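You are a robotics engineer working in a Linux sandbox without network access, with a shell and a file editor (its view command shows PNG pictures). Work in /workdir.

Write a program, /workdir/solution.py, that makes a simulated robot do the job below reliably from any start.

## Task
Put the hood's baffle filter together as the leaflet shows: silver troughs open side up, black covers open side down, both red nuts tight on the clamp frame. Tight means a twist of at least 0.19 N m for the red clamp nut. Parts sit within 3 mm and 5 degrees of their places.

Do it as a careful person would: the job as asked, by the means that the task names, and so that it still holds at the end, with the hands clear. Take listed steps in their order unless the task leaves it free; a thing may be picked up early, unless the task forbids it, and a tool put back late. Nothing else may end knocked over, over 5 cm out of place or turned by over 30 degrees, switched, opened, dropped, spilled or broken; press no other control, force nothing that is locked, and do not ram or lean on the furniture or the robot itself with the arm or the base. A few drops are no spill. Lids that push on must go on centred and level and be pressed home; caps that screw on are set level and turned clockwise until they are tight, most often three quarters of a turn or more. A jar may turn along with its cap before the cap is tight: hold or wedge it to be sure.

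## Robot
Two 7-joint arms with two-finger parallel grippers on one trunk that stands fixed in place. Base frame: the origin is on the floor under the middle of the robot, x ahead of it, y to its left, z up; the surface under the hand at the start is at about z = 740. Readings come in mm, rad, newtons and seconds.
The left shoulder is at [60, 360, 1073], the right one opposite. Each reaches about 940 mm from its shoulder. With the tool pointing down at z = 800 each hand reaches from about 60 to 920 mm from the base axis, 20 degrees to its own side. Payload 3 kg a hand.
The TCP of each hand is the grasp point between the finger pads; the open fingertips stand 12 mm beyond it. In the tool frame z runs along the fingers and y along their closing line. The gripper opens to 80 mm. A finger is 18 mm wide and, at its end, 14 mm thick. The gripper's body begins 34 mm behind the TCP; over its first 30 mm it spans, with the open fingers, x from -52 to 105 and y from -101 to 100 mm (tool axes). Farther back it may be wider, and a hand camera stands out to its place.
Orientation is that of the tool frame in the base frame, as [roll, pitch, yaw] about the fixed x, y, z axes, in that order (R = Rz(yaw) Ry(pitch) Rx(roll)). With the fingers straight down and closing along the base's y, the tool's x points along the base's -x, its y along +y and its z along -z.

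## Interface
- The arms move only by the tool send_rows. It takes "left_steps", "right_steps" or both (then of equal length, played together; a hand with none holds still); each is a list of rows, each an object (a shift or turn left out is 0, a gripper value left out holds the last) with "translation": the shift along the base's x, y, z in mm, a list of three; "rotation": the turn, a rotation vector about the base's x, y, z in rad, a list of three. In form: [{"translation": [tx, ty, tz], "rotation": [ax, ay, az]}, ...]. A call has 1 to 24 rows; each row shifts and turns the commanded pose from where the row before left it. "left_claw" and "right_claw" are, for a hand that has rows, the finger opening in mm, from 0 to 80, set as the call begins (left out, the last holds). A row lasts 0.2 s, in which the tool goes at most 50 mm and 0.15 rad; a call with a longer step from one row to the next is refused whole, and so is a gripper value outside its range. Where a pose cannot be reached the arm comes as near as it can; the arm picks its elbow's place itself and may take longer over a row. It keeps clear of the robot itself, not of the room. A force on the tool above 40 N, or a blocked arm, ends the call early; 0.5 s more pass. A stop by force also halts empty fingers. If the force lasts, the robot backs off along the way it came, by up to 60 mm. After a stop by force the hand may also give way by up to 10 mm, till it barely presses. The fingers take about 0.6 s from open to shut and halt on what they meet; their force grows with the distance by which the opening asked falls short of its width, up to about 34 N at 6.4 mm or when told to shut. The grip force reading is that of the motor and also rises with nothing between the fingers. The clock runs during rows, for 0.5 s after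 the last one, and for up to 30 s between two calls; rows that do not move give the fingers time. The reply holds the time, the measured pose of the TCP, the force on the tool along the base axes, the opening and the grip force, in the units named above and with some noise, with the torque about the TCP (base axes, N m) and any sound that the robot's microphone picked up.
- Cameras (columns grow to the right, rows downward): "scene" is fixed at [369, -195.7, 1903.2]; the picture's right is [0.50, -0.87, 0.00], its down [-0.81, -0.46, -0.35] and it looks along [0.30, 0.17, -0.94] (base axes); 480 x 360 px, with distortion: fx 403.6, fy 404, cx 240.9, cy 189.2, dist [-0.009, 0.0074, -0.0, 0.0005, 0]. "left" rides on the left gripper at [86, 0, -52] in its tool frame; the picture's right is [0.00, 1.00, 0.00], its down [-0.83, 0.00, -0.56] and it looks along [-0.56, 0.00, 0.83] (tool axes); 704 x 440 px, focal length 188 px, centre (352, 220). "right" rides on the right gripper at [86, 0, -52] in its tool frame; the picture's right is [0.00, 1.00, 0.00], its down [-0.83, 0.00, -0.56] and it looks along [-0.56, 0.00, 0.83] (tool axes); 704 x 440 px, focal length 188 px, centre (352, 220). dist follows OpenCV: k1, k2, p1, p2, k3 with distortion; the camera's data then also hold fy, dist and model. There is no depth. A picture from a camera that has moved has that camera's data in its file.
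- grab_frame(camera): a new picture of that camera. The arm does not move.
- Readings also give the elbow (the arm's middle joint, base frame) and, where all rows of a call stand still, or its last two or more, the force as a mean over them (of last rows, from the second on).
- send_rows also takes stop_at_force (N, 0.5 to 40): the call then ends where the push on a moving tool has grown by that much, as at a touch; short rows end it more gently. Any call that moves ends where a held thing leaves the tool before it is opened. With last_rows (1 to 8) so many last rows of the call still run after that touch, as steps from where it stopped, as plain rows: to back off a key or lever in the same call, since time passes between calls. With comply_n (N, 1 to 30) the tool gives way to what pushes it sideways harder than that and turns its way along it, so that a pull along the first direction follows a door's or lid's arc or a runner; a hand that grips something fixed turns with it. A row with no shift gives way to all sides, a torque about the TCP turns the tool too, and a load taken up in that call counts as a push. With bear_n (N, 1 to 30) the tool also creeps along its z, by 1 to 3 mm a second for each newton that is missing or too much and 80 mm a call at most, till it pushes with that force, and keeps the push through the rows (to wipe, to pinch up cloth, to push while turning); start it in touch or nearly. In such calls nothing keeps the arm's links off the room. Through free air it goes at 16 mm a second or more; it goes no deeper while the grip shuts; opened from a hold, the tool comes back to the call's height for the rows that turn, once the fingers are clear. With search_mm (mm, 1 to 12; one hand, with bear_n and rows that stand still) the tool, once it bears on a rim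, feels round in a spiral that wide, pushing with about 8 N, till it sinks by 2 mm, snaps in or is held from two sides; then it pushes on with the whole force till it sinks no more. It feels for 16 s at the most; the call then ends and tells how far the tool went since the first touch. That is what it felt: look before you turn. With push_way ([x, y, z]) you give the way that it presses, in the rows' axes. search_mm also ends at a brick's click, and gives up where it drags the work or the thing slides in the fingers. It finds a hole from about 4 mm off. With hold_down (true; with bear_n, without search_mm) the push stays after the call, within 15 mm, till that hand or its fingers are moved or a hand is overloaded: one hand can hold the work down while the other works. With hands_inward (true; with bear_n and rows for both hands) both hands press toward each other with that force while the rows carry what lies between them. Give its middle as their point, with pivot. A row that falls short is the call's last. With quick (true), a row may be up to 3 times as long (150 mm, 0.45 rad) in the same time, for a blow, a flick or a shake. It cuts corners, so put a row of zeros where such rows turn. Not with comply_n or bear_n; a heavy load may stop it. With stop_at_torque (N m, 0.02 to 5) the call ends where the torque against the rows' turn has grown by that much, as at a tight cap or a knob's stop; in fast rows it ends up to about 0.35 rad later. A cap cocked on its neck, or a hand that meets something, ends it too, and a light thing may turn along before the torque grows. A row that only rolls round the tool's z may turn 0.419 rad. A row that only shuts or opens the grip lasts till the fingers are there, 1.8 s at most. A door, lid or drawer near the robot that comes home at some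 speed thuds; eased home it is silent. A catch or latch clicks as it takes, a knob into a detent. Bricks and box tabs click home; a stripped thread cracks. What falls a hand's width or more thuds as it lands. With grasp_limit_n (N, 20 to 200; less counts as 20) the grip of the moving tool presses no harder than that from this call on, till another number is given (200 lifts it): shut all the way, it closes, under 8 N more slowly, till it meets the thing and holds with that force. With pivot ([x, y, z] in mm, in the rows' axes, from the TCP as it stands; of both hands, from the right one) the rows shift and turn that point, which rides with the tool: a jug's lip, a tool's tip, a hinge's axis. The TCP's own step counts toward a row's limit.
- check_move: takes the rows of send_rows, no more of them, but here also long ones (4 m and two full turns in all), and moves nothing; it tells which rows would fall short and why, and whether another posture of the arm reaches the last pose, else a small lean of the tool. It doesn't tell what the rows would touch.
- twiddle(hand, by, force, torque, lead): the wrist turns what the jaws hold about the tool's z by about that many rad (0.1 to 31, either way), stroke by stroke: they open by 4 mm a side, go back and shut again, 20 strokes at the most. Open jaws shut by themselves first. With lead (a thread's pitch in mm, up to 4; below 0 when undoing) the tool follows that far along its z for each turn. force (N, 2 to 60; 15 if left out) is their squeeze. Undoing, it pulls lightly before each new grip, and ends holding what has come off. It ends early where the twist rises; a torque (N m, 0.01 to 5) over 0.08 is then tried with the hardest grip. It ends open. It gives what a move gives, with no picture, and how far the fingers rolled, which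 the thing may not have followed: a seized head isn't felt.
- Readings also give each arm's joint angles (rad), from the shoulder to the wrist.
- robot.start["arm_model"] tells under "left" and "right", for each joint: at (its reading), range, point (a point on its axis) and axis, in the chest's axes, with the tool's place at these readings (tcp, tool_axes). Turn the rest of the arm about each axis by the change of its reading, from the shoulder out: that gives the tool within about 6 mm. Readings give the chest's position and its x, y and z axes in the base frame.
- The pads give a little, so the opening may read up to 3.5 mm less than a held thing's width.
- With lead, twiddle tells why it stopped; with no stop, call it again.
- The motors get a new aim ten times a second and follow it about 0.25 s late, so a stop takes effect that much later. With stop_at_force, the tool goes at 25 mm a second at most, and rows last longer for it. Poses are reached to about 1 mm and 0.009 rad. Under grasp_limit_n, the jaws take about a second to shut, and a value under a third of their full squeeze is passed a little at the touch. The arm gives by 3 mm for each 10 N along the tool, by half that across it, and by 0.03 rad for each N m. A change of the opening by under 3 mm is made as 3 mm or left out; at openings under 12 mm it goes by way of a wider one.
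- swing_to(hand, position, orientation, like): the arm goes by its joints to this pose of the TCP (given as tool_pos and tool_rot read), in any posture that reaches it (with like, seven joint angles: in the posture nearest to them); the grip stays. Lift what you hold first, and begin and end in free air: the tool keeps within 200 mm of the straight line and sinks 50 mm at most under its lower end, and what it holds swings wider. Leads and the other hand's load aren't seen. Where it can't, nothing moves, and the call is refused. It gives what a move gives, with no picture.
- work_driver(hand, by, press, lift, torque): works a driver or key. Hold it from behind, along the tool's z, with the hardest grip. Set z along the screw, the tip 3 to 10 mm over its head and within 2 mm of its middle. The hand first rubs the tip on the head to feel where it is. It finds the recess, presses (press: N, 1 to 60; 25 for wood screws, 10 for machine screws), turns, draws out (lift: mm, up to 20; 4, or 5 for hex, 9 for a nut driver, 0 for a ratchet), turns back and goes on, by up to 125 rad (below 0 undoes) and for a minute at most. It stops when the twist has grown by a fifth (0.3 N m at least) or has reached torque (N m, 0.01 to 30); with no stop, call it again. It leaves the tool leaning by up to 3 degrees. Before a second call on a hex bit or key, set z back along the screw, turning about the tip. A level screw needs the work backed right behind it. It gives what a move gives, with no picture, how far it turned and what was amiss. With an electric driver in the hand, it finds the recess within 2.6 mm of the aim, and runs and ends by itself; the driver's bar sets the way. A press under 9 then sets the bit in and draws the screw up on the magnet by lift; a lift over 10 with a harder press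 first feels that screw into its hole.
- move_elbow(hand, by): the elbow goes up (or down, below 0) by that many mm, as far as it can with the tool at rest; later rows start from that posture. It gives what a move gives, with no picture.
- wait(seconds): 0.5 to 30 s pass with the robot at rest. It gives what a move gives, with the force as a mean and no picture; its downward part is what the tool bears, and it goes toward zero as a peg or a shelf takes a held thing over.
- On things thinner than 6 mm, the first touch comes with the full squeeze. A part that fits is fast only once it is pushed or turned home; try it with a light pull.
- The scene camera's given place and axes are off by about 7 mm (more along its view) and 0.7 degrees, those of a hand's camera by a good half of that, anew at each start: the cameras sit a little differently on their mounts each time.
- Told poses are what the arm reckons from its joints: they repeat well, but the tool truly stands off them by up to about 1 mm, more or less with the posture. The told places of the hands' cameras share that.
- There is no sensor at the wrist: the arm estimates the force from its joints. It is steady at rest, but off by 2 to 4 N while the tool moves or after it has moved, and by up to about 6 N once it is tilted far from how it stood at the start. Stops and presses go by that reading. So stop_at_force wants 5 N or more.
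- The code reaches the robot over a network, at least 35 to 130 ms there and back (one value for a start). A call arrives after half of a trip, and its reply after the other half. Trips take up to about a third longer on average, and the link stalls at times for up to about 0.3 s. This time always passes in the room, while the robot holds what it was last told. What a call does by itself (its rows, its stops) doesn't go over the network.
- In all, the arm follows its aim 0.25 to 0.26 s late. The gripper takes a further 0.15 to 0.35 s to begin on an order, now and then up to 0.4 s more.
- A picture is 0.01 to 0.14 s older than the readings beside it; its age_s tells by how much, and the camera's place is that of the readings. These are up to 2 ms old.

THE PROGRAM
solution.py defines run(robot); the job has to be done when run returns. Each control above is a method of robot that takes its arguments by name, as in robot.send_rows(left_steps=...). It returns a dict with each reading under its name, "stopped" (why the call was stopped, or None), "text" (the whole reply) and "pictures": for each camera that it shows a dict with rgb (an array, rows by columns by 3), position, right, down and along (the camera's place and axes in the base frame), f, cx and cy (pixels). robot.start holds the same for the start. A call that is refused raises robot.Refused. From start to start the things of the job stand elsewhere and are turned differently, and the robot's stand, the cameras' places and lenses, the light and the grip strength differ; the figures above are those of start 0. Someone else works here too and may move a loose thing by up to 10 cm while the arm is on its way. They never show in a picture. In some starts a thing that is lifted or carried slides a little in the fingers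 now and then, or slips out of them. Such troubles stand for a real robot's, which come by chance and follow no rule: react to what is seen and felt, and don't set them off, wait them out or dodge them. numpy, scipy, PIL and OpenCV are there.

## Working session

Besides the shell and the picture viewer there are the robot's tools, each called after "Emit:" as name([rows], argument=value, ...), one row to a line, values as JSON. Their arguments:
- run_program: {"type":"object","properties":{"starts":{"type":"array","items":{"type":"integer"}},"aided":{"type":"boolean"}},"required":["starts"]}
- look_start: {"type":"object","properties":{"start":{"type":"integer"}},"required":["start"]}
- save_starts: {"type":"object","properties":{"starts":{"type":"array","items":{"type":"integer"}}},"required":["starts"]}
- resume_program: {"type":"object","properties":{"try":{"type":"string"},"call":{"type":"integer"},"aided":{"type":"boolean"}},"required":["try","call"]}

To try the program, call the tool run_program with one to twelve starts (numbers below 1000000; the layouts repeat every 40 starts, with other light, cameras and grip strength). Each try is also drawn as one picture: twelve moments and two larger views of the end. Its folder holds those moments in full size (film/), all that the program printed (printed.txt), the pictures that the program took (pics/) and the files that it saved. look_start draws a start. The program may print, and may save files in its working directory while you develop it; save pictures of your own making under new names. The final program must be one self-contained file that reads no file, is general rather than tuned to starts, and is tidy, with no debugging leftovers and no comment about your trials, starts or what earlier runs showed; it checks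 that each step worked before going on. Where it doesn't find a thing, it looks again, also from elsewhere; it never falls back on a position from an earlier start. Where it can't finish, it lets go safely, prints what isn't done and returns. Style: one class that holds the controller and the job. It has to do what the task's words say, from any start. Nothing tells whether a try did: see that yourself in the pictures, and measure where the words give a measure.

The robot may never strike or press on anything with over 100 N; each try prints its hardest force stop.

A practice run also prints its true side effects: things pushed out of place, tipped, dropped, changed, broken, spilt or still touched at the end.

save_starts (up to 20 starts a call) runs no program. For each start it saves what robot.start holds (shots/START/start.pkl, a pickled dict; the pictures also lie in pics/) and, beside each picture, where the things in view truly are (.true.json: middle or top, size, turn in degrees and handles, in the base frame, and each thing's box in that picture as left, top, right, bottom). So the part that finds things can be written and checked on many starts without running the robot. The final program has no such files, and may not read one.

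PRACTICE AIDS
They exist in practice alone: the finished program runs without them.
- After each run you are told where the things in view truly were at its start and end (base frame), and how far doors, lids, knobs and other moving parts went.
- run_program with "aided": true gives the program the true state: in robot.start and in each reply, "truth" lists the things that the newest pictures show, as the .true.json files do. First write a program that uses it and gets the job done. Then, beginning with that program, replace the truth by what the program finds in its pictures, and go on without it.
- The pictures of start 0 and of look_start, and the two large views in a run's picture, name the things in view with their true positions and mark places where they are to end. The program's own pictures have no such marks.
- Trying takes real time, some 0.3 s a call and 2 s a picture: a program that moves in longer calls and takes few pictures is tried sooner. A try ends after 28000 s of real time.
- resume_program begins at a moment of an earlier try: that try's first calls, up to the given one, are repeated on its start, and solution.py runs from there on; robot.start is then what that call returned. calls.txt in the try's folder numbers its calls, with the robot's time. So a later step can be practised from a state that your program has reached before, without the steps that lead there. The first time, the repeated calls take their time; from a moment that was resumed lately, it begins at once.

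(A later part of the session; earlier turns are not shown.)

```bash
cd /workdir && sed -n 1000,1420p core.py
```

```text
        return self.follow({hand: [self.aim[hand] @ pose(yaw=angle * (k + 1) / n) for k in range(n)]}, **options)

    # ------------------------------------------------------------------ seeing

    def look(self, hand):
        self.call('grab_frame', camera=hand)
        return self.make_view(hand, self.state['pictures'][hand], self.tool(hand), self.opening(hand))

    def make_view(self, hand, picture, tool, opening):
        """A picture made ready for measuring, with the hand's own fingers masked out."""
        told = pose(*picture['position'])
        told[:3, :3] = Rotation.from_matrix(np.array([picture['right'], picture['down'], picture['along']]).T).as_matrix()
        rgb = picture['rgb'].astype(np.float32)
        log = np.log(cv2.GaussianBlur(rgb, (0, 0), 0.8) + 8)
        root = cv2.GaussianBlur(np.sqrt(rgb / 255), (0, 0), 0.6)
        grey = root.mean(2, keepdims=True)
        view = SimpleNamespace(hand=hand, told=told, tool=tool, f=picture['f'], centre=np.array([picture['cx'], picture['cy']]),
                               tone=grey + 2.5 * cv2.GaussianBlur(root - grey, (0, 0), 0.7), light=log.mean(2),
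                               green=log[..., 1] - (log[..., 0] + log[..., 2]) / 2, red=log[..., 0] - log[..., 1])
        own = np.zeros(rgb.shape[:2], np.uint8)
        for box in [*finger_boxes(opening), PALM]:
            pixels = self.project(view, carry(tool, corners(box)))[0]
            cv2.fillConvexPoly(own, cv2.convexHull(pixels.round().astype(np.int32)), 1)
        margin = (61, 29) if (self.mount[hand] == np.eye(4)).all() else (7, 7)
        view.clear = 1 - cv2.dilate(own, np.ones(margin, np.uint8))
        view.gaps = self.edge_gaps(view.tone, view.clear > 0)
        return view

    def camera(self, view):
        return view.told @ self.mount[view.hand]

    def project(self, view, points, camera=None):
        """Pixels and depths of points."""
        camera = self.camera(view) if camera is None else camera
        local = (points - camera[:3, 3]) @ camera[:3, :3]
        depth = np.maximum(local[..., 2], 1e-3)
        return np.clip(local[..., :2] / depth[..., None] * view.f + view.centre, -9999, 9999), depth

    @staticmethod
    def read(image, pixels, how=cv2.INTER_LINEAR):
        """The image at the pixels (a 2-D array of them), and zero outside it."""
        return cv2.remap(image, pixels.astype(np.float32), None, how)

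    def top_map(self, views):
        """The table from above: where it is not bare green mat, where it is red, and how light it is."""
        X, Y = np.meshgrid(MAP_X, MAP_Y, indexing='ij')
        grid = np.dstack([X, Y, np.full(X.shape, TABLE + 8)])
        middle = (abs(X - 620) < 280) & (abs(Y) < 430)
        total, sums = np.zeros(X.shape), np.zeros((3,) + X.shape)
        for view in views:
            pixels = self.project(view, grid)[0]
            ray = grid - self.camera(view)[:3, 3]
            far = np.linalg.norm(ray, axis=2)
            seen = (self.read(view.clear, pixels, cv2.INTER_NEAREST) > 0) & (-ray[..., 2] > 0.35 * far)
            green, light = self.read(view.green, pixels), self.read(view.light, pixels)
            level = self.mat_green.setdefault(view.hand, np.percentile(green[seen & middle], 60))
            weight = seen * (ray[..., 2] / far) ** 4 * (300 / far) ** 2
            total += weight
            sums += weight * np.array([np.clip((level - green - 0.025) / 0.05, 0, 1),
                                       np.clip(self.read(view.red, pixels) / 0.3 - 0.7, 0, 1),
                                       light - np.median(light[seen & middle])])
        taken, red, light = (sums / (total + 1e-9)).astype(np.float32)
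        return SimpleNamespace(seen=total > 0, taken=taken, red=red, light=light)

    @staticmethod
    def footprint(points, origin, size):
        """The cells under sets of corners, in a map of that size whose first cell lies at origin."""
        mask = np.zeros(size, np.uint8)
        for box in points:
            cells = (box[:, :2] - origin) / CELL
            cv2.fillConvexPoly(mask, cv2.convexHull((cells[:, ::-1] * 16).round().astype(np.int32)), 1, shift=4)
        return mask

    def cells(self, T, half_x, half_y):
        """The map's cells in a rectangle about T."""
        points = carry(T, corners(np.array([[-half_x, -half_y, 0], [half_x, half_y, 0]])))
        return self.footprint([points], [MAP_X[0], MAP_Y[0]], (len(MAP_X), len(MAP_Y))) > 0

    def spot(self, image, allowed, boxes, yaws):
        """Score and pose at which the outline of the boxes (sets of corners) stands out best in the map."""
        half = int(np.linalg.norm(boxes[..., :2], axis=-1).max() / CELL) + 8
        best = (-1.0, None)
        for yaw in yaws:
            inner = self.footprint(carry(pose(yaw=yaw), boxes), -half * CELL, (2 * half + 1,) * 2)
            away = cv2.distanceTransform(1 - inner, cv2.DIST_L2, 3) * CELL
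            outer = (away > 4) & (away < 17)
            score = cv2.filter2D(image, -1, (inner / inner.sum() - outer / outer.sum()).astype(np.float32)) * allowed
            i, j = np.unravel_index(score.argmax(), score.shape)
            if score[i, j] > best[0]:
                best = (score[i, j], pose(MAP_X[i], MAP_Y[j], TABLE, yaw))
        return best

    def read_map(self, top):
        """Notes the mat's borders, the leaflet, the frame and the loose parts."""
        def solid(boxes, T=np.eye(4)):
            return np.array([carry(T, corners(box)) for box in boxes])

        bare = cv2.morphologyEx(np.uint8((top.taken < 0.3) & top.seen), cv2.MORPH_OPEN, np.ones((5, 5)))
        patches = cv2.connectedComponents(bare)[1]
        mat = patches == np.bincount(patches[patches > 0]).argmax()
        right, left = MAP_Y[mat.sum(0) * CELL > 150][[0, -1]]
        near, back = MAP_X[mat.sum(1) * CELL > 150][[0, -1]]
        self.mat = SimpleNamespace(left=left, right=right, near=near, back=back)
        free = np.outer((MAP_X > near + 6) & (MAP_X < back - 6), (MAP_Y > right + 6) & (MAP_Y < left - 6))
        self.leaflet = self.spot(top.taken * free, free, solid(mirrored((-96, 96, -210, 210, 0, 1))), np.radians(np.arange(-15, 16)))[1]
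        free &= ~self.cells(self.leaflet @ pose(100), 200, 218)
        half_turn = np.radians(np.arange(0, 180, 3))
        self.parts = [part for part in self.parts if part.seat is not None or not self.on_mat(part)]
        fallen = [self.cells(part.T, *SHAPES[part.kind].size[:2] + 4) for part in self.parts if part.seat is None]

        def note(kind, T):
            self.parts.append(SimpleNamespace(kind=kind, T=T, seat=None))

        def wanted(kind):
            return sum(kind == seat[0] for seat in SEATS) - sum(kind == part.kind for part in self.parts)

        if wanted('clamp'):
            score, T = self.spot(top.taken * free, free, solid(SHAPES['clamp'].boxes), half_turn)
            if score > 0.5:
                note('clamp', T)
                free &= ~self.cells(T, 124, 104)
        inside = [solid(SHAPES[part.kind].boxes, inv(self.frame.T) @ part.T) for part in self.parts if part.seat is not None]
        yaws = heading(self.frame.T) + np.radians(np.arange(-60, 61, 3)) if inside else half_turn + np.pi / 2
        score, T = self.spot(top.taken * free, free, np.vstack([solid(SHAPES['frame'].boxes), *inside]), yaws)
        if score < 0.3:
            raise RuntimeError('cannot find the frame')
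        self.frame = self.frame or SimpleNamespace(kind='frame', T=T, seat=None)
        self.move_frame(T)
        free &= ~np.any([self.cells(T, 126, 106), *fallen], axis=0)
        while wanted('nut'):
            score, T = self.spot(top.red * free, free, solid(SHAPES['nut'].boxes), [0])
            if score < 0.25:
                break
            note('nut', T)
            free &= ~self.cells(T, 22, 22)
        for _ in range(wanted('trough') + wanted('cover')):
            score, T = self.spot(top.taken * free, free, solid(mirrored((-86, 86, -20, 20, 0, 1))), half_turn)
            if score < 0.5:
                break
            length = 220 * (top.taken * free)[self.cells(T, 110, 14)].mean()
            dark = -0.4 - np.median(top.light[self.cells(T, 70, 14)])
            note('cover' if (length - 164) / 20 + dark / 0.5 > 0 else 'trough', T)
            free &= ~self.cells(T, 95, 24)

    def find(self, view, part):
        """Measures a lying part anew. False if it is not near where it was."""
        if part is self.frame:
            return self.find_frame([view], 16)
        others, level = self.others(part), self.on_mat(part)
        turn = {} if part.kind == 'nut' else {'yaw': 10}
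        T = self.search([view], part.kind, part.T, others, 2, x=22, y=18, **turn) if level else part.T
        T = self.search([view], part.kind, T, others, 0.6, x=3, y=3, **{name: 3 for name in turn})
        T, share = self.refine([view], part.kind, T, others, (FLAT[:5] + [5 if turn else 0.01]) if level else FREE)
        if share > 0.4:
            part.T = T
        return share > 0.4

    def find_frame(self, views, span):
        """Measures the frame anew, by the clamp once that lies on it. False if it is not near where it was."""
        body = next((part for part in self.parts if part.kind == 'clamp' and part.seat is not None), self.frame)
        others, T = self.others(body), body.T
        if span > 4:
            T = self.search(views, body.kind, T, others, 2, x=span, y=span, yaw=span / 2)
        T = self.search(views, body.kind, T, others, 0.7, x=2.2, y=2.2, z=1.5, yaw=1.5)
        T, share = self.refine(views, body.kind, T, others, [3, 3, 0.5, 0.2, 0.2, 3], 3)
        if share > 0.35:
            self.move_frame(level(T, body.T[2, 3]) @ inv(body.T) @ self.frame.T)
        return share > 0.35

    def find_held(self, view, first=False):
        """Measures how the part sits in the fingers. After the first look it can only slide and tip between them."""
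        part = self.held.part
        others = [(kind, raised(T, 2)) for kind, T in self.others(part)]
        T = view.tool @ self.held.T
        if part.kind == 'nut':
            found = self.search([view], 'nut', pose(*T[:3, 3], heading(view.tool)), [], 0.7, x=6, z=6)
            found, share = self.refine([view], 'nut', found, [], [2, 1, 2, 0.01, 0.01, 0.01])
            T[:3, 3] = found[:3, 3]
        else:
            starts = itertools.product((0, -1, 1), (0, -1.5, 1.5)) if first else [(0, 0)]
            sigma = [2, 1, 0.2, 1, 0.25, 1] if first else [1, 0.05, 0.1, 0.05, 0.2, 0.05]
            T, share = max((self.refine([view], part.kind, T @ pose(x, y), others, sigma, 3, 0.37) for y, x in starts), key=lambda fit: fit[1])
            slid = self.search([view], part.kind, T, others, 1.0, 0.05, x=12, z=7, pitch=16)
            if not np.allclose(slid, T):
                slid, better = self.refine([view], part.kind, slid, others, [2, sigma[1], 1, 0.05, 1, sigma[5]], 3, 0.37)
                T, share = (slid, better) if better > share + 0.12 else (T, share)
        if share > 0.35:
            self.held.T, part.T = inv(view.tool) @ T, T
        return share > 0.35

    def seat_near(self, part):
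        """The open seat that the part lies in or just over, or None."""
        for (seat, (kind, place, _)), turn in itertools.product(enumerate(SEATS), HALVES):
            if (kind == part.kind != 'nut' and not self.seated(seat)
                    and self.gap(kind, part.T, self.frame.T @ place @ pose(yaw=turn), flat=True) < 9):
                return seat
        return None

    def find_fallen(self, views, part):
        """Looks for the part in any pose near its last one, among the edges that nothing else accounts for."""
        kind, others = 'inside' if part.kind == 'trough' else part.kind, self.others(part)
        form, views, floor = SHAPES[kind], [self.unexplained(view, others) for view in views], self.heights(others)

        def doubt(poses, slack):
            points = carry(poses.astype(np.float32), form.points[::3].astype(np.float32))
            i, j = np.moveaxis(np.clip((points[..., :2] - [MAP_X[0], MAP_Y[0]]) / CELL + 0.5, 0, np.array(floor.shape) - 1).astype(int), -1, 0)
            sunk = (floor[i, j] - points[..., 2]).max(-1)
            return 0.03 * np.clip(sunk / slack - 1, 0, 8) + 0.1 * abs(poses[..., 2, 1])

        poses = self.landings(views, part, 100000)
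        for slack, survivors in ((5, 400), (4, 400), (3, 200), (2.2, 100), (1.6, 60), (1.2, 30), (1, 12)):
            keep = self.dice.permutation(len(form.points))[:80]
            flat = poses.reshape(-1, 4, 4)
            scores = np.mean([self.match(view, flat, form.points[keep], form.ways[keep], slack) for view in views], axis=0)
            scores = (scores - np.concatenate([doubt(some, slack) for some in np.array_split(flat, 20)])).reshape(poses.shape[:2])
            poses = poses[np.arange(len(poses)), scores.argmax(1)][np.argsort(-scores.max(1))[:survivors]]
            x, y, z, yaw, pitch, roll = self.dice.normal(size=(6, survivors, 12000 // survivors)) * slack * 0.6
            steps = pose(2 * x, y, z, yaw / form.size[0], pitch / form.size[0], roll / form.size[1])
            steps[:, 0] = np.eye(4)
            poses = poses[:, None] @ steps
        fits = [self.refine(views, part.kind, T, others, [3, 2, 1, 0.5, 2, 2], 3)[0] for T in poses[:, 0]]
        T = self.search(views, kind, level(fits[0], TABLE), others, 0.7, x=1.5, y=1.5, yaw=1)
        T = level(self.refine(views, part.kind, T, others, FLAT, 2)[0], TABLE)
        if self.clearance(carry(T, form.points), part) > -1.2:
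            fits.append(T)
        scores = np.array([np.mean([self.shown(view, kind, T, T[None], others, 0.8) for view in views])
                           - doubt(T, 1.2) + 0.08 * (T[2, 3] == TABLE) for T in fits])
        if scores.max() > 0.3:
            part.T = fits[scores.argmax()]
        return scores.max() > 0.3

    def heights(self, things):
        """A map of how high the solid parts of these things stand."""
        floor = np.full((len(MAP_X), len(MAP_Y)), TABLE, np.float32)
        for kind, T in things:
            for box in SHAPES[kind].boxes:
                points = carry(T, corners(box))
                floor = np.maximum(floor, points[1::2, 2].min() * self.footprint([points], [MAP_X[0], MAP_Y[0]], floor.shape))
        return cv2.erode(floor, np.ones((3, 3)))

    def landings(self, views, part, n):
        """Random poses in which the part may have come to rest; most are nearly level."""
        form, dice = SHAPES[part.kind], self.dice
        x, y, _, yaw = unpack(part.T)[:4]
        spread = dice.choice([0.3, 1], n)
        pitch, roll = dice.choice([0, 0.2, 0.2], n) * dice.normal(size=n), dice.choice([0, 0.3], n) * dice.normal(size=n)
        if part.kind == 'nut':
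            x, y, z = dice.normal(self.reddest(views, part), 2, (n, 3)).T
            return (pose(x, y, z, dice.uniform(0, 2 * np.pi, n), 0, 2 * roll) @ pose(z=-10))[:, None]
        T = pose(dice.normal(x, 40 * spread), dice.normal(y, 40 * spread), 0, dice.normal(yaw, 0.4 * spread), pitch, roll)
        lowest = carry(T, corners(form.hull[0]))[..., 2].min(1)
        return raised(T, TABLE - lowest + dice.choice([0, 32], n) * dice.random(n))[:, None]

    def reddest(self, views, nut):
        """The point near the nut's last place that looks red in all views, apart from the other nut."""
        steps = np.arange(-150, 151, 3.0)
        points = np.stack(np.meshgrid(steps + nut.T[0, 3], steps + nut.T[1, 3], TABLE + np.arange(4, 50, 3)), -1).reshape(len(steps), -1, 3)
        red = [self.read(cv2.GaussianBlur(np.clip(view.red / 0.3 - 0.7, 0, 1), (0, 0), 5), self.project(view, points)[0]) for view in views]
        score = np.sort(red, axis=0)[:-1].mean(0) * (carry(inv(self.leaflet), points)[..., 0] < -96)
        for kind, T in self.others(nut):
            score *= (kind != 'nut') | (np.linalg.norm(points - T[:3, 3], axis=-1) > 24)
        return points.reshape(-1, 3)[score.argmax()]

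    def unexplained(self, view, known):
        """A copy of the view without the edges of the known things."""
        mask = np.zeros_like(view.clear)
        for kind, T in known:
            u, v = self.outline(view, kind, T, known).pixels.astype(int).T
            mask[v, u] = 1
        view = SimpleNamespace(**vars(view))
        view.gaps = self.edge_gaps(view.tone, view.clear > cv2.dilate(mask, np.ones((5, 5), np.uint8)))
        return view

    def find_on_stud(self, view, nut, seat):
        """Measures the place and height of a nut on its stud, and the frame, which may have moved along."""
        T = self.search([view], 'nut', nut.T, [], 0.7, x=5, y=5, z=4)
        T, share = self.refine([view], 'nut', T, [], [1, 1, 2, 0.01, 0.01, 0.01])
        if share > 0.4:
            nut.T = T
            self.move_frame(pose(*(T - self.frame.T @ SEATS[seat][1])[:2, 3]) @ self.frame.T)
            self.find_frame([view], 8)
        return share > 0.4

    @staticmethod
    def edge_gaps(tone, where):
        """For eight directions of the normal, each pixel's distance to the nearest such edge."""
        gx, gy = (cv2.Sobel(tone, -1, *d) / 8 for d in ((1, 0), (0, 1)))
        xx, xy, yy = (cv2.GaussianBlur((a * b).sum(2), (0, 0), 1.2) for a, b in ((gx, gx), (gx, gy), (gy, gy)))
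        normal = np.arctan2(2 * xy, xx - yy) / 2
        cos, sin = np.cos(normal), np.sin(normal)
        slope = np.linalg.norm(gx * cos[..., None] + gy * sin[..., None], axis=2) * 4000
        floor = max(60, 3 * np.median(slope))
        edges = cv2.Canny((slope * cos).astype(np.int16), (slope * sin).astype(np.int16), floor, 1.8 * floor, L2gradient=True)
        masks = [(edges > 0) & where & (abs(wrap(normal - k * np.pi / 8, np.pi)) < 0.33) for k in range(8)]
        return np.array([cv2.distanceTransform(1 - mask.astype(np.uint8), cv2.DIST_L2, 5) for mask in masks])

    @staticmethod
    def blocked(boxes, T, points, eye):
        """Which points the boxes at pose T hide from the eye."""
        start, eye = carry(inv(T), points), carry(inv(T), np.atleast_2d(eye))
        ray = eye - start + 1e-9
        a = (boxes[:, 0] + 0.05 - start[:, None]) / ray[:, None]
        b = (boxes[:, 1] - 0.05 - start[:, None]) / ray[:, None]
        enter, leave = np.minimum(a, b).max(2), np.maximum(a, b).min(2)
        return ((enter < leave) & (leave > 1e-3) & (enter < 1)).any(1)

    def outline(self, view, kind, T, others):
        """The shape's edge points that the view shows, with their pixels, normals and pixels per mm."""
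        form = SHAPES[kind]
        points = carry(T, form.points)
        pixels, depth = self.project(view, points)
        shown = np.flatnonzero(self.read(view.clear, pixels[None], cv2.INTER_NEAREST)[0])
        eye = self.camera(view)[:3, 3]
        for other, place in [(kind, T), *others]:
            shown = shown[~self.blocked(SHAPES[other].boxes, place, points[shown], eye)]
        if kind == 'cover':  # Its rounded bends show only against the background.
            bend = (form.points[shown, 2] > 12) & (form.ways[shown, 0] != 0)
            shown = shown[~(bend & self.blocked(form.boxes, T, points[shown], 2 * points[shown] - eye))]
        way = self.project(view, points[shown] + form.ways[shown] @ T[:3, :3].T)[0] - pixels[shown]
        length = np.linalg.norm(way, axis=1) + 1e-9
        return SimpleNamespace(points=form.points[shown], ways=form.ways[shown], pixels=pixels[shown], scale=view.f / depth[shown],
                               normals=way[:, ::-1] * [-1, 1] / length[:, None], weight=np.minimum(3 * length, 3))

    def match(self, view, poses, points, ways, slack):
        """For each pose, the share of these edge points that lie within about slack mm of a like edge in the view."""
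        local = (inv(self.camera(view)) @ poses)[:, :3].astype(np.float32)
        points, ways = np.c_[points, np.ones(len(points))].T.astype(np.float32), ways.T.astype(np.float32)
        scores, (_, rows, columns) = [], view.gaps.shape
        for T in np.array_split(local, len(local) // 500 + 1):
            (x, y, z), (dx, dy, dz) = np.moveaxis(T @ points, 1, 0), np.moveaxis(T[..., :3] @ ways, 1, 0)
            scale = view.f / np.maximum(z, 1)
            way = np.rint(np.arctan2(dx * z - x * dz, y * dz - dy * z) * (8 / np.pi)).astype(int) % 8
            u = np.clip(x * scale + (view.centre[0] + 0.5), 0, columns - 1).astype(int)
            v = np.clip(y * scale + (view.centre[1] + 0.5), 0, rows - 1).astype(int)
            scores.append(np.exp(-0.5 * (view.gaps[way, v, u] / np.maximum(slack * scale, 1)) ** 2).mean(1))
        return np.concatenate(scores)

    def shown(self, view, kind, T, poses, others, slack):
        """The match of poses near T, on the part of the outline that can be seen at T."""
        line = self.outline(view, kind, T, others)
        if len(line.points) < 12:
            return np.zeros(len(poses))
        keep = self.dice.permutation(len(line.points))[:300]
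        return self.match(view, poses, line.points[keep], line.ways[keep], slack)

    def search(self, views, kind, T, others, step, gain=0.0, **spans):
        """The best of a grid of poses about T, along its own axes, if it beats T by the gain.

        Turns count in mm at the shape's rim.
        """
        x, y, _ = SHAPES[kind].size
        levers = {'yaw': x, 'pitch': x, 'roll': y}
        axes = [np.arange(-int(span / step), int(span / step) + 1) * step / levers.get(name, 1) for name, span in spans.items()]
        poses = T @ pose(**dict(zip(spans, (axis.ravel() for axis in np.meshgrid(*axes)))))
        scores = np.mean([self.shown(view, kind, T, poses, others, 0.7 * step) for view in views], axis=0)
        scores[len(scores) // 2] += gain
        return poses[scores.argmax()]

    def edge_offsets(self, view, line, reach):
        """How far along its normal each point of the outline has its edge, and whether it has one."""
        steps = np.arange(-reach - 1, reach + 1.01, 0.25)
        across = line.pixels[:, None] + steps[:, None] * line.normals[:, None]
        along = (line.normals[:, ::-1] * [-1, 1])[:, None]
        profile = sum(self.read(view.tone, across + k * along, cv2.INTER_CUBIC) for k in (-2, -1, 0, 1, 2)) / 5
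        slope = np.linalg.norm(profile[:, 4:] - profile[:, :-4], axis=2)
        before, here, after, steps = slope[:, :-2], slope[:, 1:-1], slope[:, 2:], steps[3:-3]
        worth = ((here > before) & (here >= after) & (here > 0.022)) * np.sqrt(here) * np.exp(-2 * (steps / reach) ** 2)
        best = (np.arange(len(worth)), worth.argmax(1))
        fine = (before - after)[best] / np.minimum((before - 2 * here + after)[best], -1e-9) / 8
        return steps[best[1]] + np.clip(fine, -0.2, 0.2), worth[best] > 0

    def refine(self, views, kind, T, others, sigma, widest=5, lenience=0.25, calibrate=False):
        """Fits the pose, and if asked the camera's mount, to the edges. Returns it with the share of edges met."""
        hand = views[0].hand
        prior = 1 / np.r_[sigma, [4, 4, 4, 1, 1, 1] if calibrate else []] ** 2
        start, mount, x, shares = T, self.mount[hand], np.zeros(12), []
        for reach in np.minimum(widest, (5, 4, 3, 2, 2, 1.5, 1.5)):
            H, g, shares = np.diag(prior), -prior * x[:len(prior)], []
            for view in views:
                line = self.outline(view, kind, T, others)
                if len(line.points) < 12:
                    return start, 0.0
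                offset, found = self.edge_offsets(view, line, reach)
                moved = [self.project(view, carry(start @ nudge(d[:6]), line.points), view.told @ mount @ nudge(d[6:]))[0]
                         for d in x + 0.01 * np.eye(12)[:len(prior)]]
                J = ((np.array(moved) - line.pixels) * line.normals).sum(2).T / 0.01
                weight = 0.1 * found * line.weight / (1 + (4 * offset / reach) ** 2)
                H, g = H + J.T @ (J * weight[:, None]), g + J.T @ (weight * offset)
                met = found & (abs(offset) < np.maximum(0.7, 0.4 * line.scale))
                whole = np.average(met, weights=line.weight)
                axis = abs(line.ways).argmax(1)
                shares += [whole] + [met[axis == k].mean() + lenience for k in (0, 1) if (axis == k).sum() > 15]
            x[:len(prior)] += np.linalg.solve(H, g)
            T = start @ nudge(x[:6])
            if calibrate:
                self.mount[hand] = mount @ nudge(x[6:])
        return T, min(shares)

    def fit_mount(self, views, frame):
        """Finds how the camera sits on its mount from views of the frame. Returns the frame and the share of edges met."""
        marks, seen = corners(SHAPES['frame'].hull[0]), []
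        for view in views:
            T = self.search([view], 'frame', frame, [], 4, x=32, y=32, z=12, yaw=12)
            T = self.search([view], 'frame', T, [], 1.5, x=5, y=5, z=5, yaw=3)
            T = self.refine([view], 'frame', T, [], [5, 5, 5, 1.5, 1.5, 5])[0]
            seen.append(carry(inv(view.told) @ T, marks))

        def misfit(x):
            wanted = carry(frame @ pose(x[0], x[1], 0, x[2] / 100), marks)
            found = [carry(view.told @ nudge(x[3:]), points) for view, points in zip(views, seen)]
            return np.r_[(found - wanted).ravel(), x[3:] / [4, 4, 4, 1, 1, 1]]

        x = least_squares(misfit, np.zeros(9)).x
        self.mount[views[0].hand] = nudge(x[3:])
        return self.refine(views, 'frame', frame @ pose(x[0], x[1], 0, x[2] / 100), [], FLAT, calibrate=True)


def run(robot):
    Job(robot).run()
```

```bash
cd /workdir && cat dev_tail.py build.sh ed.py lg.py st.py; ls runs | tail -30
```

```text
# ======================= development wrapper =======================
import pickle, time, functools, traceback
KIND={'filter frame':'frame','silver trough':'trough','black cover':'cover','clamp frame':'clamp','red clamp nut':'nut'}
def txt(T):
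    e=np.degrees(Rotation.from_matrix(T[:3,:3]).as_euler('xyz')); return '(%.1f %.1f %.1f|y%.1f p%.1f r%.1f)'%(*T[:3,3],e[2],e[1],e[0])
LIMIT=LIMIT_
class Dev(Job):
    def __init__(s,robot):
        s.f=open('log.txt','w'); s.depth=0; s.n=0; s.npic=0; s.meta=[]; s.ev=[]; s.maxel=0; s.quiet=0; s.drops=0
        Job.__init__(s,robot)
    def log(s,*a):
        if not s.quiet: print('  '*s.depth+' '.join(map(str,a)),file=s.f,flush=True)
    def call(s,control,**a):
        s.n+=1; s.state.pop('truth',None) if control=='grab_frame' else None
        try: st=Job.call(s,control,**a)
        except s.robot.Refused as e: s.log('#%d REFUSED'%s.n,control,e); raise
        S=s.state; s.maxel=max(s.maxel,S['left_elbow'][1])
        notes=[l for l in S['text'].split('\n') if l and not l.startswith(('stops so far','left_','right_','chest','clock','right joints','left joints','truth'))]
        if control!='grab_frame':
            hs=[h for h in SIDE if h+'_steps' in a or a.get('hand')==h]
            opt={k:v for k,v in a.items() if not k.endswith('_steps') and k not in('position','orientation','like','hand','push_way')}
            for h in hs:
                s.log('#%d t%.0f %s %s%s %s'%(s.n,S['clock'],control[:5],h[0],len(a.get(h+'_steps',[])),txt(s.tool(h)@DOWN)),'e',(s.tool(h)-s.aim[h])[:3,3].round(1),'o',S[h+'_opening'],'N%.0f'%S[h+'_grip_force'],'F',S[h+'_contact_force'],'tz',S[h+'_wrist_torque'][2],'q3 %.2f q7 %.2f ey %d'%(S[h+'_joint angles'][2],S[h+'_joint angles'][6],S[h+'_elbow'][1]),opt or '')
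            for l in notes: s.log('     >>',l[:260])
            for l in notes:
                for key in ('leant','out of reach','thud','other arm','limit at 40','leaves','left the'):
                    if key in l: s.ev.append('%s#%d'%(key.replace(' ','_'),s.n))
        return st
    def glide(s,goals,step=45,claw=None,**o):
        h=s.held
        if h and not h.lost and s.holding():
            if not hasattr(h,'drop'):
                s.rng=getattr(s,'rng',None) or np.random.default_rng(int(s.state['clock']*1000)%99991)
                h.drop=s.rng.choice([1,1,1,1,2,3]) if s.rng.random()<DROP.get(h.part.kind,0) and s.drops<MAXDROP else -1
            if h.drop==0:
                s.drops+=1; s.ev.append('inject#%d'%s.n); s.log('INJECT')
                a,d=s.course(h.hand,s.aim[h.hand],goals[h.hand]); f=s.rng.uniform(.3,1)
                Job.glide(s,{h.hand:pose(*(a+f*d))@DOWN},step)
                h.part.T=s.tool(h.hand)@h.T; h.lost=True
                Job.follow(s,{h.hand:[s.aim[h.hand]]*2},HOLDS[h.part.kind].wide+8); Job.follow(s,{h.hand:[raised(s.aim[h.hand],20)]*3})
                Job.follow(s,{h.hand:[s.aim[h.hand]]},0); return 'slip'
            h.drop-=1
        return Job.glide(s,goals,step,claw,**o)
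    def look(s,hand):
        v=Job.look(s,hand); p=s.state['pictures'][hand]; v.n=s.n
        cv2.imwrite('p%04d.png'%s.n,p['rgb'][...,::-1])
        s.meta.append(dict(n=s.n,hand=hand,pic={k:x for k,x in p.items() if k!='rgb'},tool=v.tool,opening=s.opening(hand),mount=s.mount[hand].copy(),truth=s.state.get('truth'),
            parts=[(q.kind,q.T.copy(),q.seat) for q in [s.frame,*s.parts] if q],held=s.held and (s.held.part.kind,s.held.T.copy())))
        return v
    def true(s,kind,T):
        c=carry(T,np.array([[0,0,SHAPES[kind].size[2]/2]]))[0]
        L=[t for t in s.state.get('truth') or [] if KIND.get(t['name'])==kind]
        if not L: return ''
        t=min(L,key=lambda t:np.linalg.norm(c-t['centre']))
        return 'TRUE d%s yaw %.1f tilt %s'%((c-t['centre']).round(1),np.degrees(wrap(heading(T)-np.radians(t['yaw']+90*(kind in('trough','cover'))),np.pi)),t.get('tilt'))
    def refine(s,views,kind,T,others,sigma,*a,**k):
        R,share=Job.refine(s,views,kind,T,others,sigma,*a,**k)
        s.share=share; s.log('fit p%d'%views[-1].n,kind,txt(R),'share %.2f'%share,s.true(kind,R)); return R,share
    def find_fallen(s,views,part):
        s.quiet=1; ok=Job.find_fallen(s,views,part); s.quiet=0
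        s.log('FALLEN p%d'%views[-1].n,part.kind,ok,txt(part.T),s.true(part.kind,part.T)); return ok
    def find_held(s,view,first=False):
        s.quiet=1; H=s.held.T; ok=Job.find_held(s,view,first); s.quiet=0; p=s.held.part
        s.log('fit p%d held'%view.n,p.kind,txt(p.T),'share %.2f'%s.share,'ch %.1f'%s.gap(p.kind,H,s.held.T),s.true(p.kind,p.T)); return ok
    def rise(s,hand):
        import sys
        f=sys._getframe(1)
        if f.f_code.co_name=='press_home': s.log('TOUCH',f.f_locals['part'].kind,'%.1f'%f.f_locals['high'](),s.true(f.f_locals['part'].kind,f.f_locals['place']))
        return Job.rise(s,hand)
    def stroke(s,hand,test):
        g=s.state[hand+'_grip_force']; r=Job.stroke(s,hand,test); s.log('STROKE %d N%.0f tw %.2f'%(test,g,r)); return r
    def read_map(s,top):
        cv2.imwrite('map%04d.png'%s.n,(255*np.dstack([top.taken,np.clip(top.light/3+.5,0,1),top.red])[::-1,::-1]).astype(np.uint8))
        Job.read_map(s,top)
        s.log('mat',[int(v) for v in vars(s.mat).values()],'leaflet',txt(s.leaflet))
        for p in [s.frame,*s.parts]: s.log(' ',p.kind,p.seat,txt(p.T))
    def fill(s,seat):
        pickle.dump({k:getattr(s,k) for k in('aim','mount','mat_green','mat','leaflet','frame','held','active','parts','tried')},open('state%04d.pkl'%s.n,'wb'))
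        if sum(e.startswith(('RECOVER','UNSEATED','leant','other_arm')) for e in s.ev)>=LIMIT: raise RuntimeError('dev limit')
        return Job.fill(s,seat)
def traced(name,mark=None):
    def f(s,*a,**k):
        d=[]
        for x in a:
            if hasattr(x,'grip'): d.append('%s %s grip%s at%s'%(x.hand,x.part.kind,txt(x.grip@DOWN),txt(x.part.T))+(' goal'+txt(x.goal) if hasattr(x,'goal') else '')+(' shift%s'%x.shift.round() if hasattr(x,'shift') else ''))
            elif isinstance(x,(int,str)): d.append(str(x))
        s.log('>',name,*d); s.depth+=1
        if mark: s.ev.append(mark+'#%d'%s.n)
        try: r=getattr(Job,name)(s,*a,**k)
        finally: s.depth-=1
        if isinstance(r,(bool,np.bool_)) and not r: s.log('<',name,'FAILED'); s.ev.append('no_'+name+'#%d'%s.n)
        if name=='locate' and a[1].seat is None: s.ev.append('UNSEATED#%d'%s.n); s.log('< UNSEATED')
        return r
    setattr(Dev,name,f)
for n_,m_ in dict(calibrate=0,survey=0,pick=0,approach=0,set_in=0,locate=0,press_home=0,start_nut=0,drive=0,set_down='down',recover='RECOVER',shift_frame='shift',drag='drag').items(): traced(n_,m_)
def run(robot):
    j=Dev(robot)
    if RESUME:
        for k,v in pickle.loads(RESUME).items(): setattr(j,k,v)
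        j.calibrate=lambda:None
    try: j.run()
    except Exception: print(traceback.format_exc()[-500:])
    pickle.dump(j.meta,open('meta.pkl','wb')); j.f.close()
    print('t%d calls %d elbow %d'%(j.state['clock'],j.n,j.maxel),' '.join(j.ev)[:300])
#!/bin/bash
# build.sh [state.pkl]   env: DROP (dict), MAXDROP, LIMIT
cd /workdir; (cat core.py; echo "LIMIT_=${LIMIT:-6}"; echo "DROP=${DROP:-dict()}"; echo "MAXDROP=${MAXDROP:-6}"; cat dev_tail.py) > solution.py
python - "$1" <<'P' >> solution.py
import sys
print('RESUME =',repr(open(sys.argv[1],'rb').read()) if sys.argv[1] else None)
P
python -c "import solution" && echo built
class Ed:
    def __init__(s,f): s.f=f; s.s=open(f).read()
    def rep(s,a,b):
        assert a in s.s,a
        s.s=s.s.replace(a,b)
    def cut(s,a,b,new):
        i=s.s.index(a); k=s.s.index(b,i); s.s=s.s[:i]+new+s.s[k:]
    def save(s): open(s.f,'w').write(s.s)
import sys,re
# lg.py run from to [v]
run,a,b=sys.argv[1],int(sys.argv[2]),int(sys.argv[3]); mode=sys.argv[4] if len(sys.argv)>4 else ''
n=0
for l in open(f'runs/{run}/log.txt'):
    m=re.match(r'\s*(?:#|fit p)(\d+)',l)
    if m: n=int(m.group(1))
    if not a<=n<=b: continue
    l=l.strip()
    if l.startswith('#'):
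        if mode=='f': continue
        if mode!='v':
            l=re.sub(r' e \[.*?\]','',l); l=re.sub(r' q3 \S+','',l); l=re.sub(r' ey \S+','',l); l=re.sub(r' t\d+ send_','',l); l=re.sub(r' tz \S+','',l); l=re.sub(r' q7 \S+','',l)
    if l.startswith(('> approach','> check_seat','> set_in','> screw')): l=' '.join(l.split()[:4])
    if mode!='v' and re.match(r'(frame|trough|cover|nut|clamp) ',l) and mode!='m': continue
    l=re.sub(r' p-?0\.0 r-?0\.0','',l).replace("'",'').replace('stop_at_force: 7','saf').replace('share ','s').replace('TRUE ','').replace('fit ','').replace(', ',',')
    print(re.sub(r' +',' ',l)[:190])
import pickle,importlib,numpy as np
from core import *
def load(f):
    j=Job.__new__(Job); j.dice=np.random.default_rng(0)
    for k,v in pickle.load(open(f,'rb')).items(): setattr(j,k,v)
    return j
def txt(T):
    e=np.degrees(Rotation.from_matrix(T[:3,:3]).as_euler('xyz')); return '(%.1f %.1f %.1f|y%.1f p%.1f r%.1f)'%(*T[:3,3],e[2],e[1],e[0])
026_start0
026_start10
026_start15
026_start19
026_start2
026_start22
026_start23
026_start24
026_start25
026_start27
026_start28
026_start3
027_start25
028_start25
029_start25
030_start0
031_start19
032_start19
033_start41
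033_start44
033_start45
033_start46
033_start47
033_start48
033_start49
033_start51
033_start52
033_start53
033_start54
033_start56
```

```bash
cd /workdir && python lg.py 033_start48 278 330 | cut -c1-200; echo; python lg.py 033_start56 370 400
```

```text
p278 cover (662.1 490.5 740.0|y6.2) s0.78 d[-0.9 -0.5 -0. ] yaw -0.8 tilt 0
#279 l4 (648.5 488.6 791.3|y6.3 p0.0 r-0.3) o 53.8 N0 F [-0.3,1.4,2.3]
p280 cover (662.4 490.8 740.0|y6.1) s0.73 d[-0.6 -0.2 -0. ] yaw -0.9 tilt 0
#281 l4 (648.3 489.5 776.1|y6.3 p-0.1 r0.2) o 53.8 N0 F [-1.6,0.2,1.6]
#282 l6 (648.0 489.2 756.6|y6.3 p-0.1 r0.2) o 53.8 N0 F [-0.3,1.3,3.0] {saf}
#283 l1 (648.0 489.1 756.5|y6.0 p-0.1 r0.2) o 39.5 N24 F [-0.7,1.2,3.0] {left_claw: 0}
#284 l6 (647.8 489.1 808.6|y6.0 p-0.1 r0.2) o 39.5 N24 F [0.0,1.8,0.4]
p285 held cover (662.3 490.5 792.1|y6.3) s0.58 ch 0.5 d[-0.7 -0.5 0.1] yaw -0.7 tilt 0
> set_in left cover
#286 l10 (612.9 313.9 808.7|y6.1 p-0.1 r0.0) o 21.7 N0 F [1.4,3.2,2.9]
>> stopped in row 10 (left hand): the held thing left the tool; the commanded pose is now the measured one
p287 held cover (627.4 315.3 792.2|y6.4 p0.0 r-0.1) s0.34 ch 0.0 d[-1.6 -4.7 52.2] yaw -0.6 tilt 0
p287 frame (629.0 91.8 740.2|y179.3 p0.0 r-0.1) s0.73 d[-2. -1.2 0.2] yaw -0.7 tilt 0
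#288 l19 (575.0 106.2 810.0|y-91.1 p0.1 r0.0) o 0.0 N19 F [1.3,2.3,1.6]
#289 l4 (574.9 106.2 784.6|y-91.1) o 0.0 N19 F [1.8,-0.3,2.3]
#290 l3 (575.1 107.0 784.1|y-90.8 p-0.1 r0.5) o 0.0 N18 F [0.3,-0.2,2.0]
#291 l3 (575.5 106.9 784.6|y-90.9 p-0.1 r0.1) o 0.0 N19 F [-0.4,1.1,2.5]
> recover
> locate left
#293 l8 (575.7 107.5 860.3|y-90.9 p-0.1 r0.1) o 0.0 N19 F [0.3,2.0,1.3]
#294 l5 (574.1 90.8 860.0|y-113.7 p0.0 r0.1) o 79.8 N0 F [0.5,3.2,2.0] {left_claw: 80}
#296 t448 swing l0 (574.0 91.1 859.6|y-113.6 p0.0 r0.1) o 79.8 N0 F [0.9,0.8,2.9]
#297 l8 (574.8 90.9 860.3|y-73.6 p-0.1 r0.1) o 79.8 N0 F [-1.8,2.0,0.6] {left_claw: 80}
#299 l8 (574.7 91.0 860.5|y-27.6 p0.0 r-0.2) o 79.8 N0 F [0.5,0.1,1.9] {left_claw: 80}
#301 l8 (574.6 91.3 860.3|y18.1 p0.0 r-0.1) o 79.8 N0 F [1.7,1.2,2.0] {left_claw: 80}
#303 t456 swing l0 (574.4 90.8 860.5|y18.0 p-0.1 r-0.2) o 79.8 N0 F [0.7,-0.6,1.4]
#304 l8 (574.9 91.8 860.0|y58.3 p0.3 r0.0) o 79.8 N0 F [-1.1,2.2,1.6] {left_claw: 80}
p305 frame (630.6 92.8 740.2|y179.3) s0.65 d[-0.4 -0.2 0.2] yaw -0.7 tilt 0
FALLEN p305 cover True (680.4 88.8 771.0|y-94.7 p-6.2 r0.4) d[-5.5 -3.5 20. ] yaw -4.7 tilt 0
< UNSEATED
> pick right cover grip(14.0 0.0 16.0|y180.0) at(680.4 88.8 771.0|y-94.7 p-6.2 r0.4)
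> approach right cover
#306 l13 (539.7 370.1 1228.9|y-0.2 p0.1 r-0.0) o 79.8 N0 F [0.7,1.4,1.2]
#307 r17 (678.6 75.8 888.1|y85.4 p6.0 r-0.2) o 54.1 N0 F [-1.0,2.1,0.9] {right_claw: 54}
p308 cover (682.2 88.0 770.0|y-91.4 p-7.1 r1.4) s0.61 d[-4. -4.2 18.9] yaw -1.4 tilt 0
#309 r4 (681.4 74.6 823.0|y88.5 p6.9 r-1.2) o 54.1 N0 F [-2.2,1.9,1.1]
p310 cover (681.7 87.6 768.7|y-91.7 p-7.4 r1.3) s0.60 d[-4.4 -4.4 17.6] yaw -1.7 tilt 0
#311 r4 (680.6 76.1 806.8|y88.5 p7.4 r-1.6) o 54.1 N0 F [0.9,1.5,2.0]
#312 r6 (680.7 76.2 786.1|y88.5 p7.4 r-1.6) o 54.1 N0 F [-0.9,1.3,1.1] {saf}
#313 r1 (680.7 76.2 786.1|y88.5 p7.4 r-1.6) o 0.0 N19 F [-0.8,1.2,1.1] {right_claw: 0}
#314 r1 (680.7 76.3 786.1|y88.5 p7.4 r-1.6) o 54.0 N0 F [-0.9,1.3,1.2] {right_claw: 54}
#315 r7 (680.9 76.4 859.9|y88.5 p7.4 r-1.6) o 54.0 N0 F [-0.6,2.6,-0.1]
< pick FAILED
> pick right cover grip(28.0 -0.0 16.0|y180.0) at(681.7 87.6 768.7|y-91.7 p-7.4 r1.3)
> approach right cover
#316 r3 (680.2 61.2 888.0|y88.5 p7.3 r-1.3) o 54.0 N0 F [-0.9,1.7,-0.3] {right_claw: 54}
p317 cover (683.1 85.8 768.6|y-91.3 p-7.6 r1.8) s0.64 d[-3.1 -6.2 17.5] yaw -1.3 tilt 0
#318 r4 (681.7 58.8 823.4|y88.9 p7.6 r-1.6) o 54.0 N0 F [0.0,2.2,3.0]
p319 cover (681.9 83.8 768.2|y-91.7 p-7.6 r1.4) s0.59 d[-4.2 -8.2 17.1] yaw -1.7 tilt 0
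#320 r4 (680.5 59.2 808.0|y88.5 p7.5 r-1.6) o 54.0 N0 F [-0.8,2.8,1.8]
#321 r3 (681.0 57.7 808.2|y88.1 p7.5 r-1.4) o 54.0 N0 F [-0.3,3.5,0.8]
#322 r6 (680.9 57.8 787.7|y88.1 p7.5 r-1.4) o 54.0 N0 F [-2.1,2.7,1.7] {saf}
#323 r1 (680.9 57.8 787.7|y88.1 p7.5 r-1.4) o 0.0 N19 F [-2.1,2.6,1.7] {right_claw: 0}
#324 r1 (680.9 57.8 787.7|y88.1 p7.5 r-1.4) o 54.5 N0 F [-2.1,2.7,1.7] {right_claw: 54}
#325 r7 (681.0 57.8 860.3|y88.1 p7.5 r-1.4) o 54.5 N0 F [0.3,0.8,-1.9]
< pick FAILED
> pick right cover grip(14.0 -0.0 16.0|y180.0) at(681.9 83.8 768.2|y-91.7 p-7.6 r1.4)
> approach right cover
#326 r3 (680.6 70.6 885.6|y88.6 p7.6 r-1.4) o 54.5 N0 F [-1.8,-0.1,-0.6] {right_claw: 54}
p327 cover (683.2 87.4 767.5|y-91.3 p-7.8 r1.7) s0.63 d[-3. -4.6 16.4] yaw -1.3 tilt 0
#328 r4 (682.0 75.2 820.8|y89.0 p7.8 r-1.7) o 54.5 N0 F [1.1,1.0,1.6]
p329 cover (682.2 87.8 766.8|y-91.8 p-8.1 r1.9) s0.63 d[-4. -4.3 15.7] yaw -1.8 tilt 0
#330 r4 (681.3 75.1 805.1|y88.1 p7.7 r-1.7) o 54.5 N0 F [1.7,2.2,1.1]

#370 l4 (542.5 450.9 790.6|y-1.3 p0.4 r-0.1) o 53.9 N0 F [2.8,2.1,2.0]
p371 cover (557.4 451.2 740.0|y179.0) s0.88 d[ 0.4 0.2 -0. ] yaw 0.0 tilt 0
#372 l3 (543.5 452.1 775.4|y-0.8 p-0.4 r-0.1) o 53.9 N0 F [0.4,0.1,1.0]
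#373 l3 (543.1 451.4 775.9|y-1.0 p0.1 r0.0) o 53.9 N0 F [1.1,2.0,0.6]
#374 l5 (543.0 451.7 756.4|y-1.0 p0.1 r0.0) o 53.9 N0 F [1.4,1.1,-0.7] {saf}
#375 l1 (542.9 451.6 756.3|y-1.0 p0.1 r0.0) o 39.5 N33 F [1.3,1.1,-0.5] {left_claw: 0}
#376 l6 (543.4 451.0 807.9|y-1.0 p0.1 r0.0) o 39.5 N33 F [0.6,1.4,-1.2]
p377 held cover (558.0 450.6 790.6|y179.0 p0.3 r0.1) s0.99 ch 1.6 d[-0. 0.6 -1.4] yaw 0.0 tilt 0
> set_in left cover
#378 l18 (572.9 345.6 808.9|y-1.9 p0.3 r0.3) o 29.4 N0 F [1.7,1.4,1.9]
>> stopped in row 5 (left hand): the held thing left the tool; the commanded pose is now the measured one
p379 held cover (587.4 345.0 791.6|y178.2 p0.1 r-0.2) s0.23 ch 0.0 d[ 10.4 -38. 51.6] yaw -1.8 tilt 0
p379 frame (697.2 130.6 740.2|y-93.8) s0.86 d[1.2 0.6 0.2] yaw 0.2 tilt 0
#380 l14 (679.7 77.5 811.8|y-3.6 p0.3 r-0.1) o 0.0 N24 F [-0.3,0.7,0.8]
#381 l4 (679.9 77.2 785.2|y-3.6 p0.3 r-0.1) o 0.0 N24 F [0.1,1.1,0.9]
#382 l3 (679.4 77.4 785.3|y-4.0 p0.6 r0.1) o 0.0 N25 F [0.3,2.1,0.0]
#383 l3 (679.0 78.2 785.4|y-3.9 p0.5 r0.1) o 0.0 N25 F [0.5,2.3,1.1]
> recover
> locate left
#385 l7 (679.2 78.2 860.1|y-3.9 p0.5 r0.1) o 0.0 N25 F [2.0,1.9,-0.5]
#386 l16 (694.5 75.1 859.9|y-109.9 p0.0 r0.2) o 79.8 N0 F [-1.8,1.7,0.8] {left_claw: 80}
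#388 t623 swing l0 (694.1 75.2 859.8|y-109.9 p0.0 r0.1) o 79.8 N0 F [0.0,1.4,-0.7]
#389 l7 (694.7 76.4 859.5|y-69.9 p-0.1 r0.2) o 79.8 N0 F [3.0,0.9,2.2] {left_claw: 80}
#391 l8 (694.1 75.9 859.9|y-24.2 p0.0 r0.3) o 79.8 N0 F [2.0,2.4,1.6] {left_claw: 80}
#393 t630 swing l0 (693.9 75.5 860.4|y-24.2 p0.2 r0.2) o 79.8 N0 F [1.1,2.8,1.3]
#394 l8 (694.0 76.5 859.6|y21.6 p-0.2 r-0.1) o 79.8 N0 F [0.5,1.1,0.5] {left_claw: 80}
#396 l8 (693.6 76.4 859.0|y61.8 p-0.3 r0.2) o 79.8 N0 F [0.0,0.2,-0.7] {left_claw: 80}
p397 frame (696.0 130.8 740.2|y-93.7) s0.73 d[0. 0.7 0.2] yaw 0.3 tilt 0
FALLEN p397 cover True (694.4 182.3 767.4|y176.8 p-2.3 r0.0) d[-4.3 -2.7 16.4] yaw 0.8 tilt 0
< UNSEATED
> pick left cover grip(28.0 0.0 16.0|y180.0) at(694.4 182.3 767.4|y176.8 p-2.3 r0.0)
> approach left cover
#398 t641 swing l0 (693.8 76.5 858.8|y61.7 p-0.4 r0.2) o 79.8 N0 F [1.6,1.1,1.8]
#399 l11 (666.7 184.4 884.4|y-3.2 p2.4 r0.0) o 53.5 N0 F [1.7,0.5,2.1] {left_claw: 54}
p400 cover (690.7 183.5 763.8|y176.5 p-1.9 r0.7) s0.63 d[-8. -1.4 12.8] yaw 0.5 tilt 0
```

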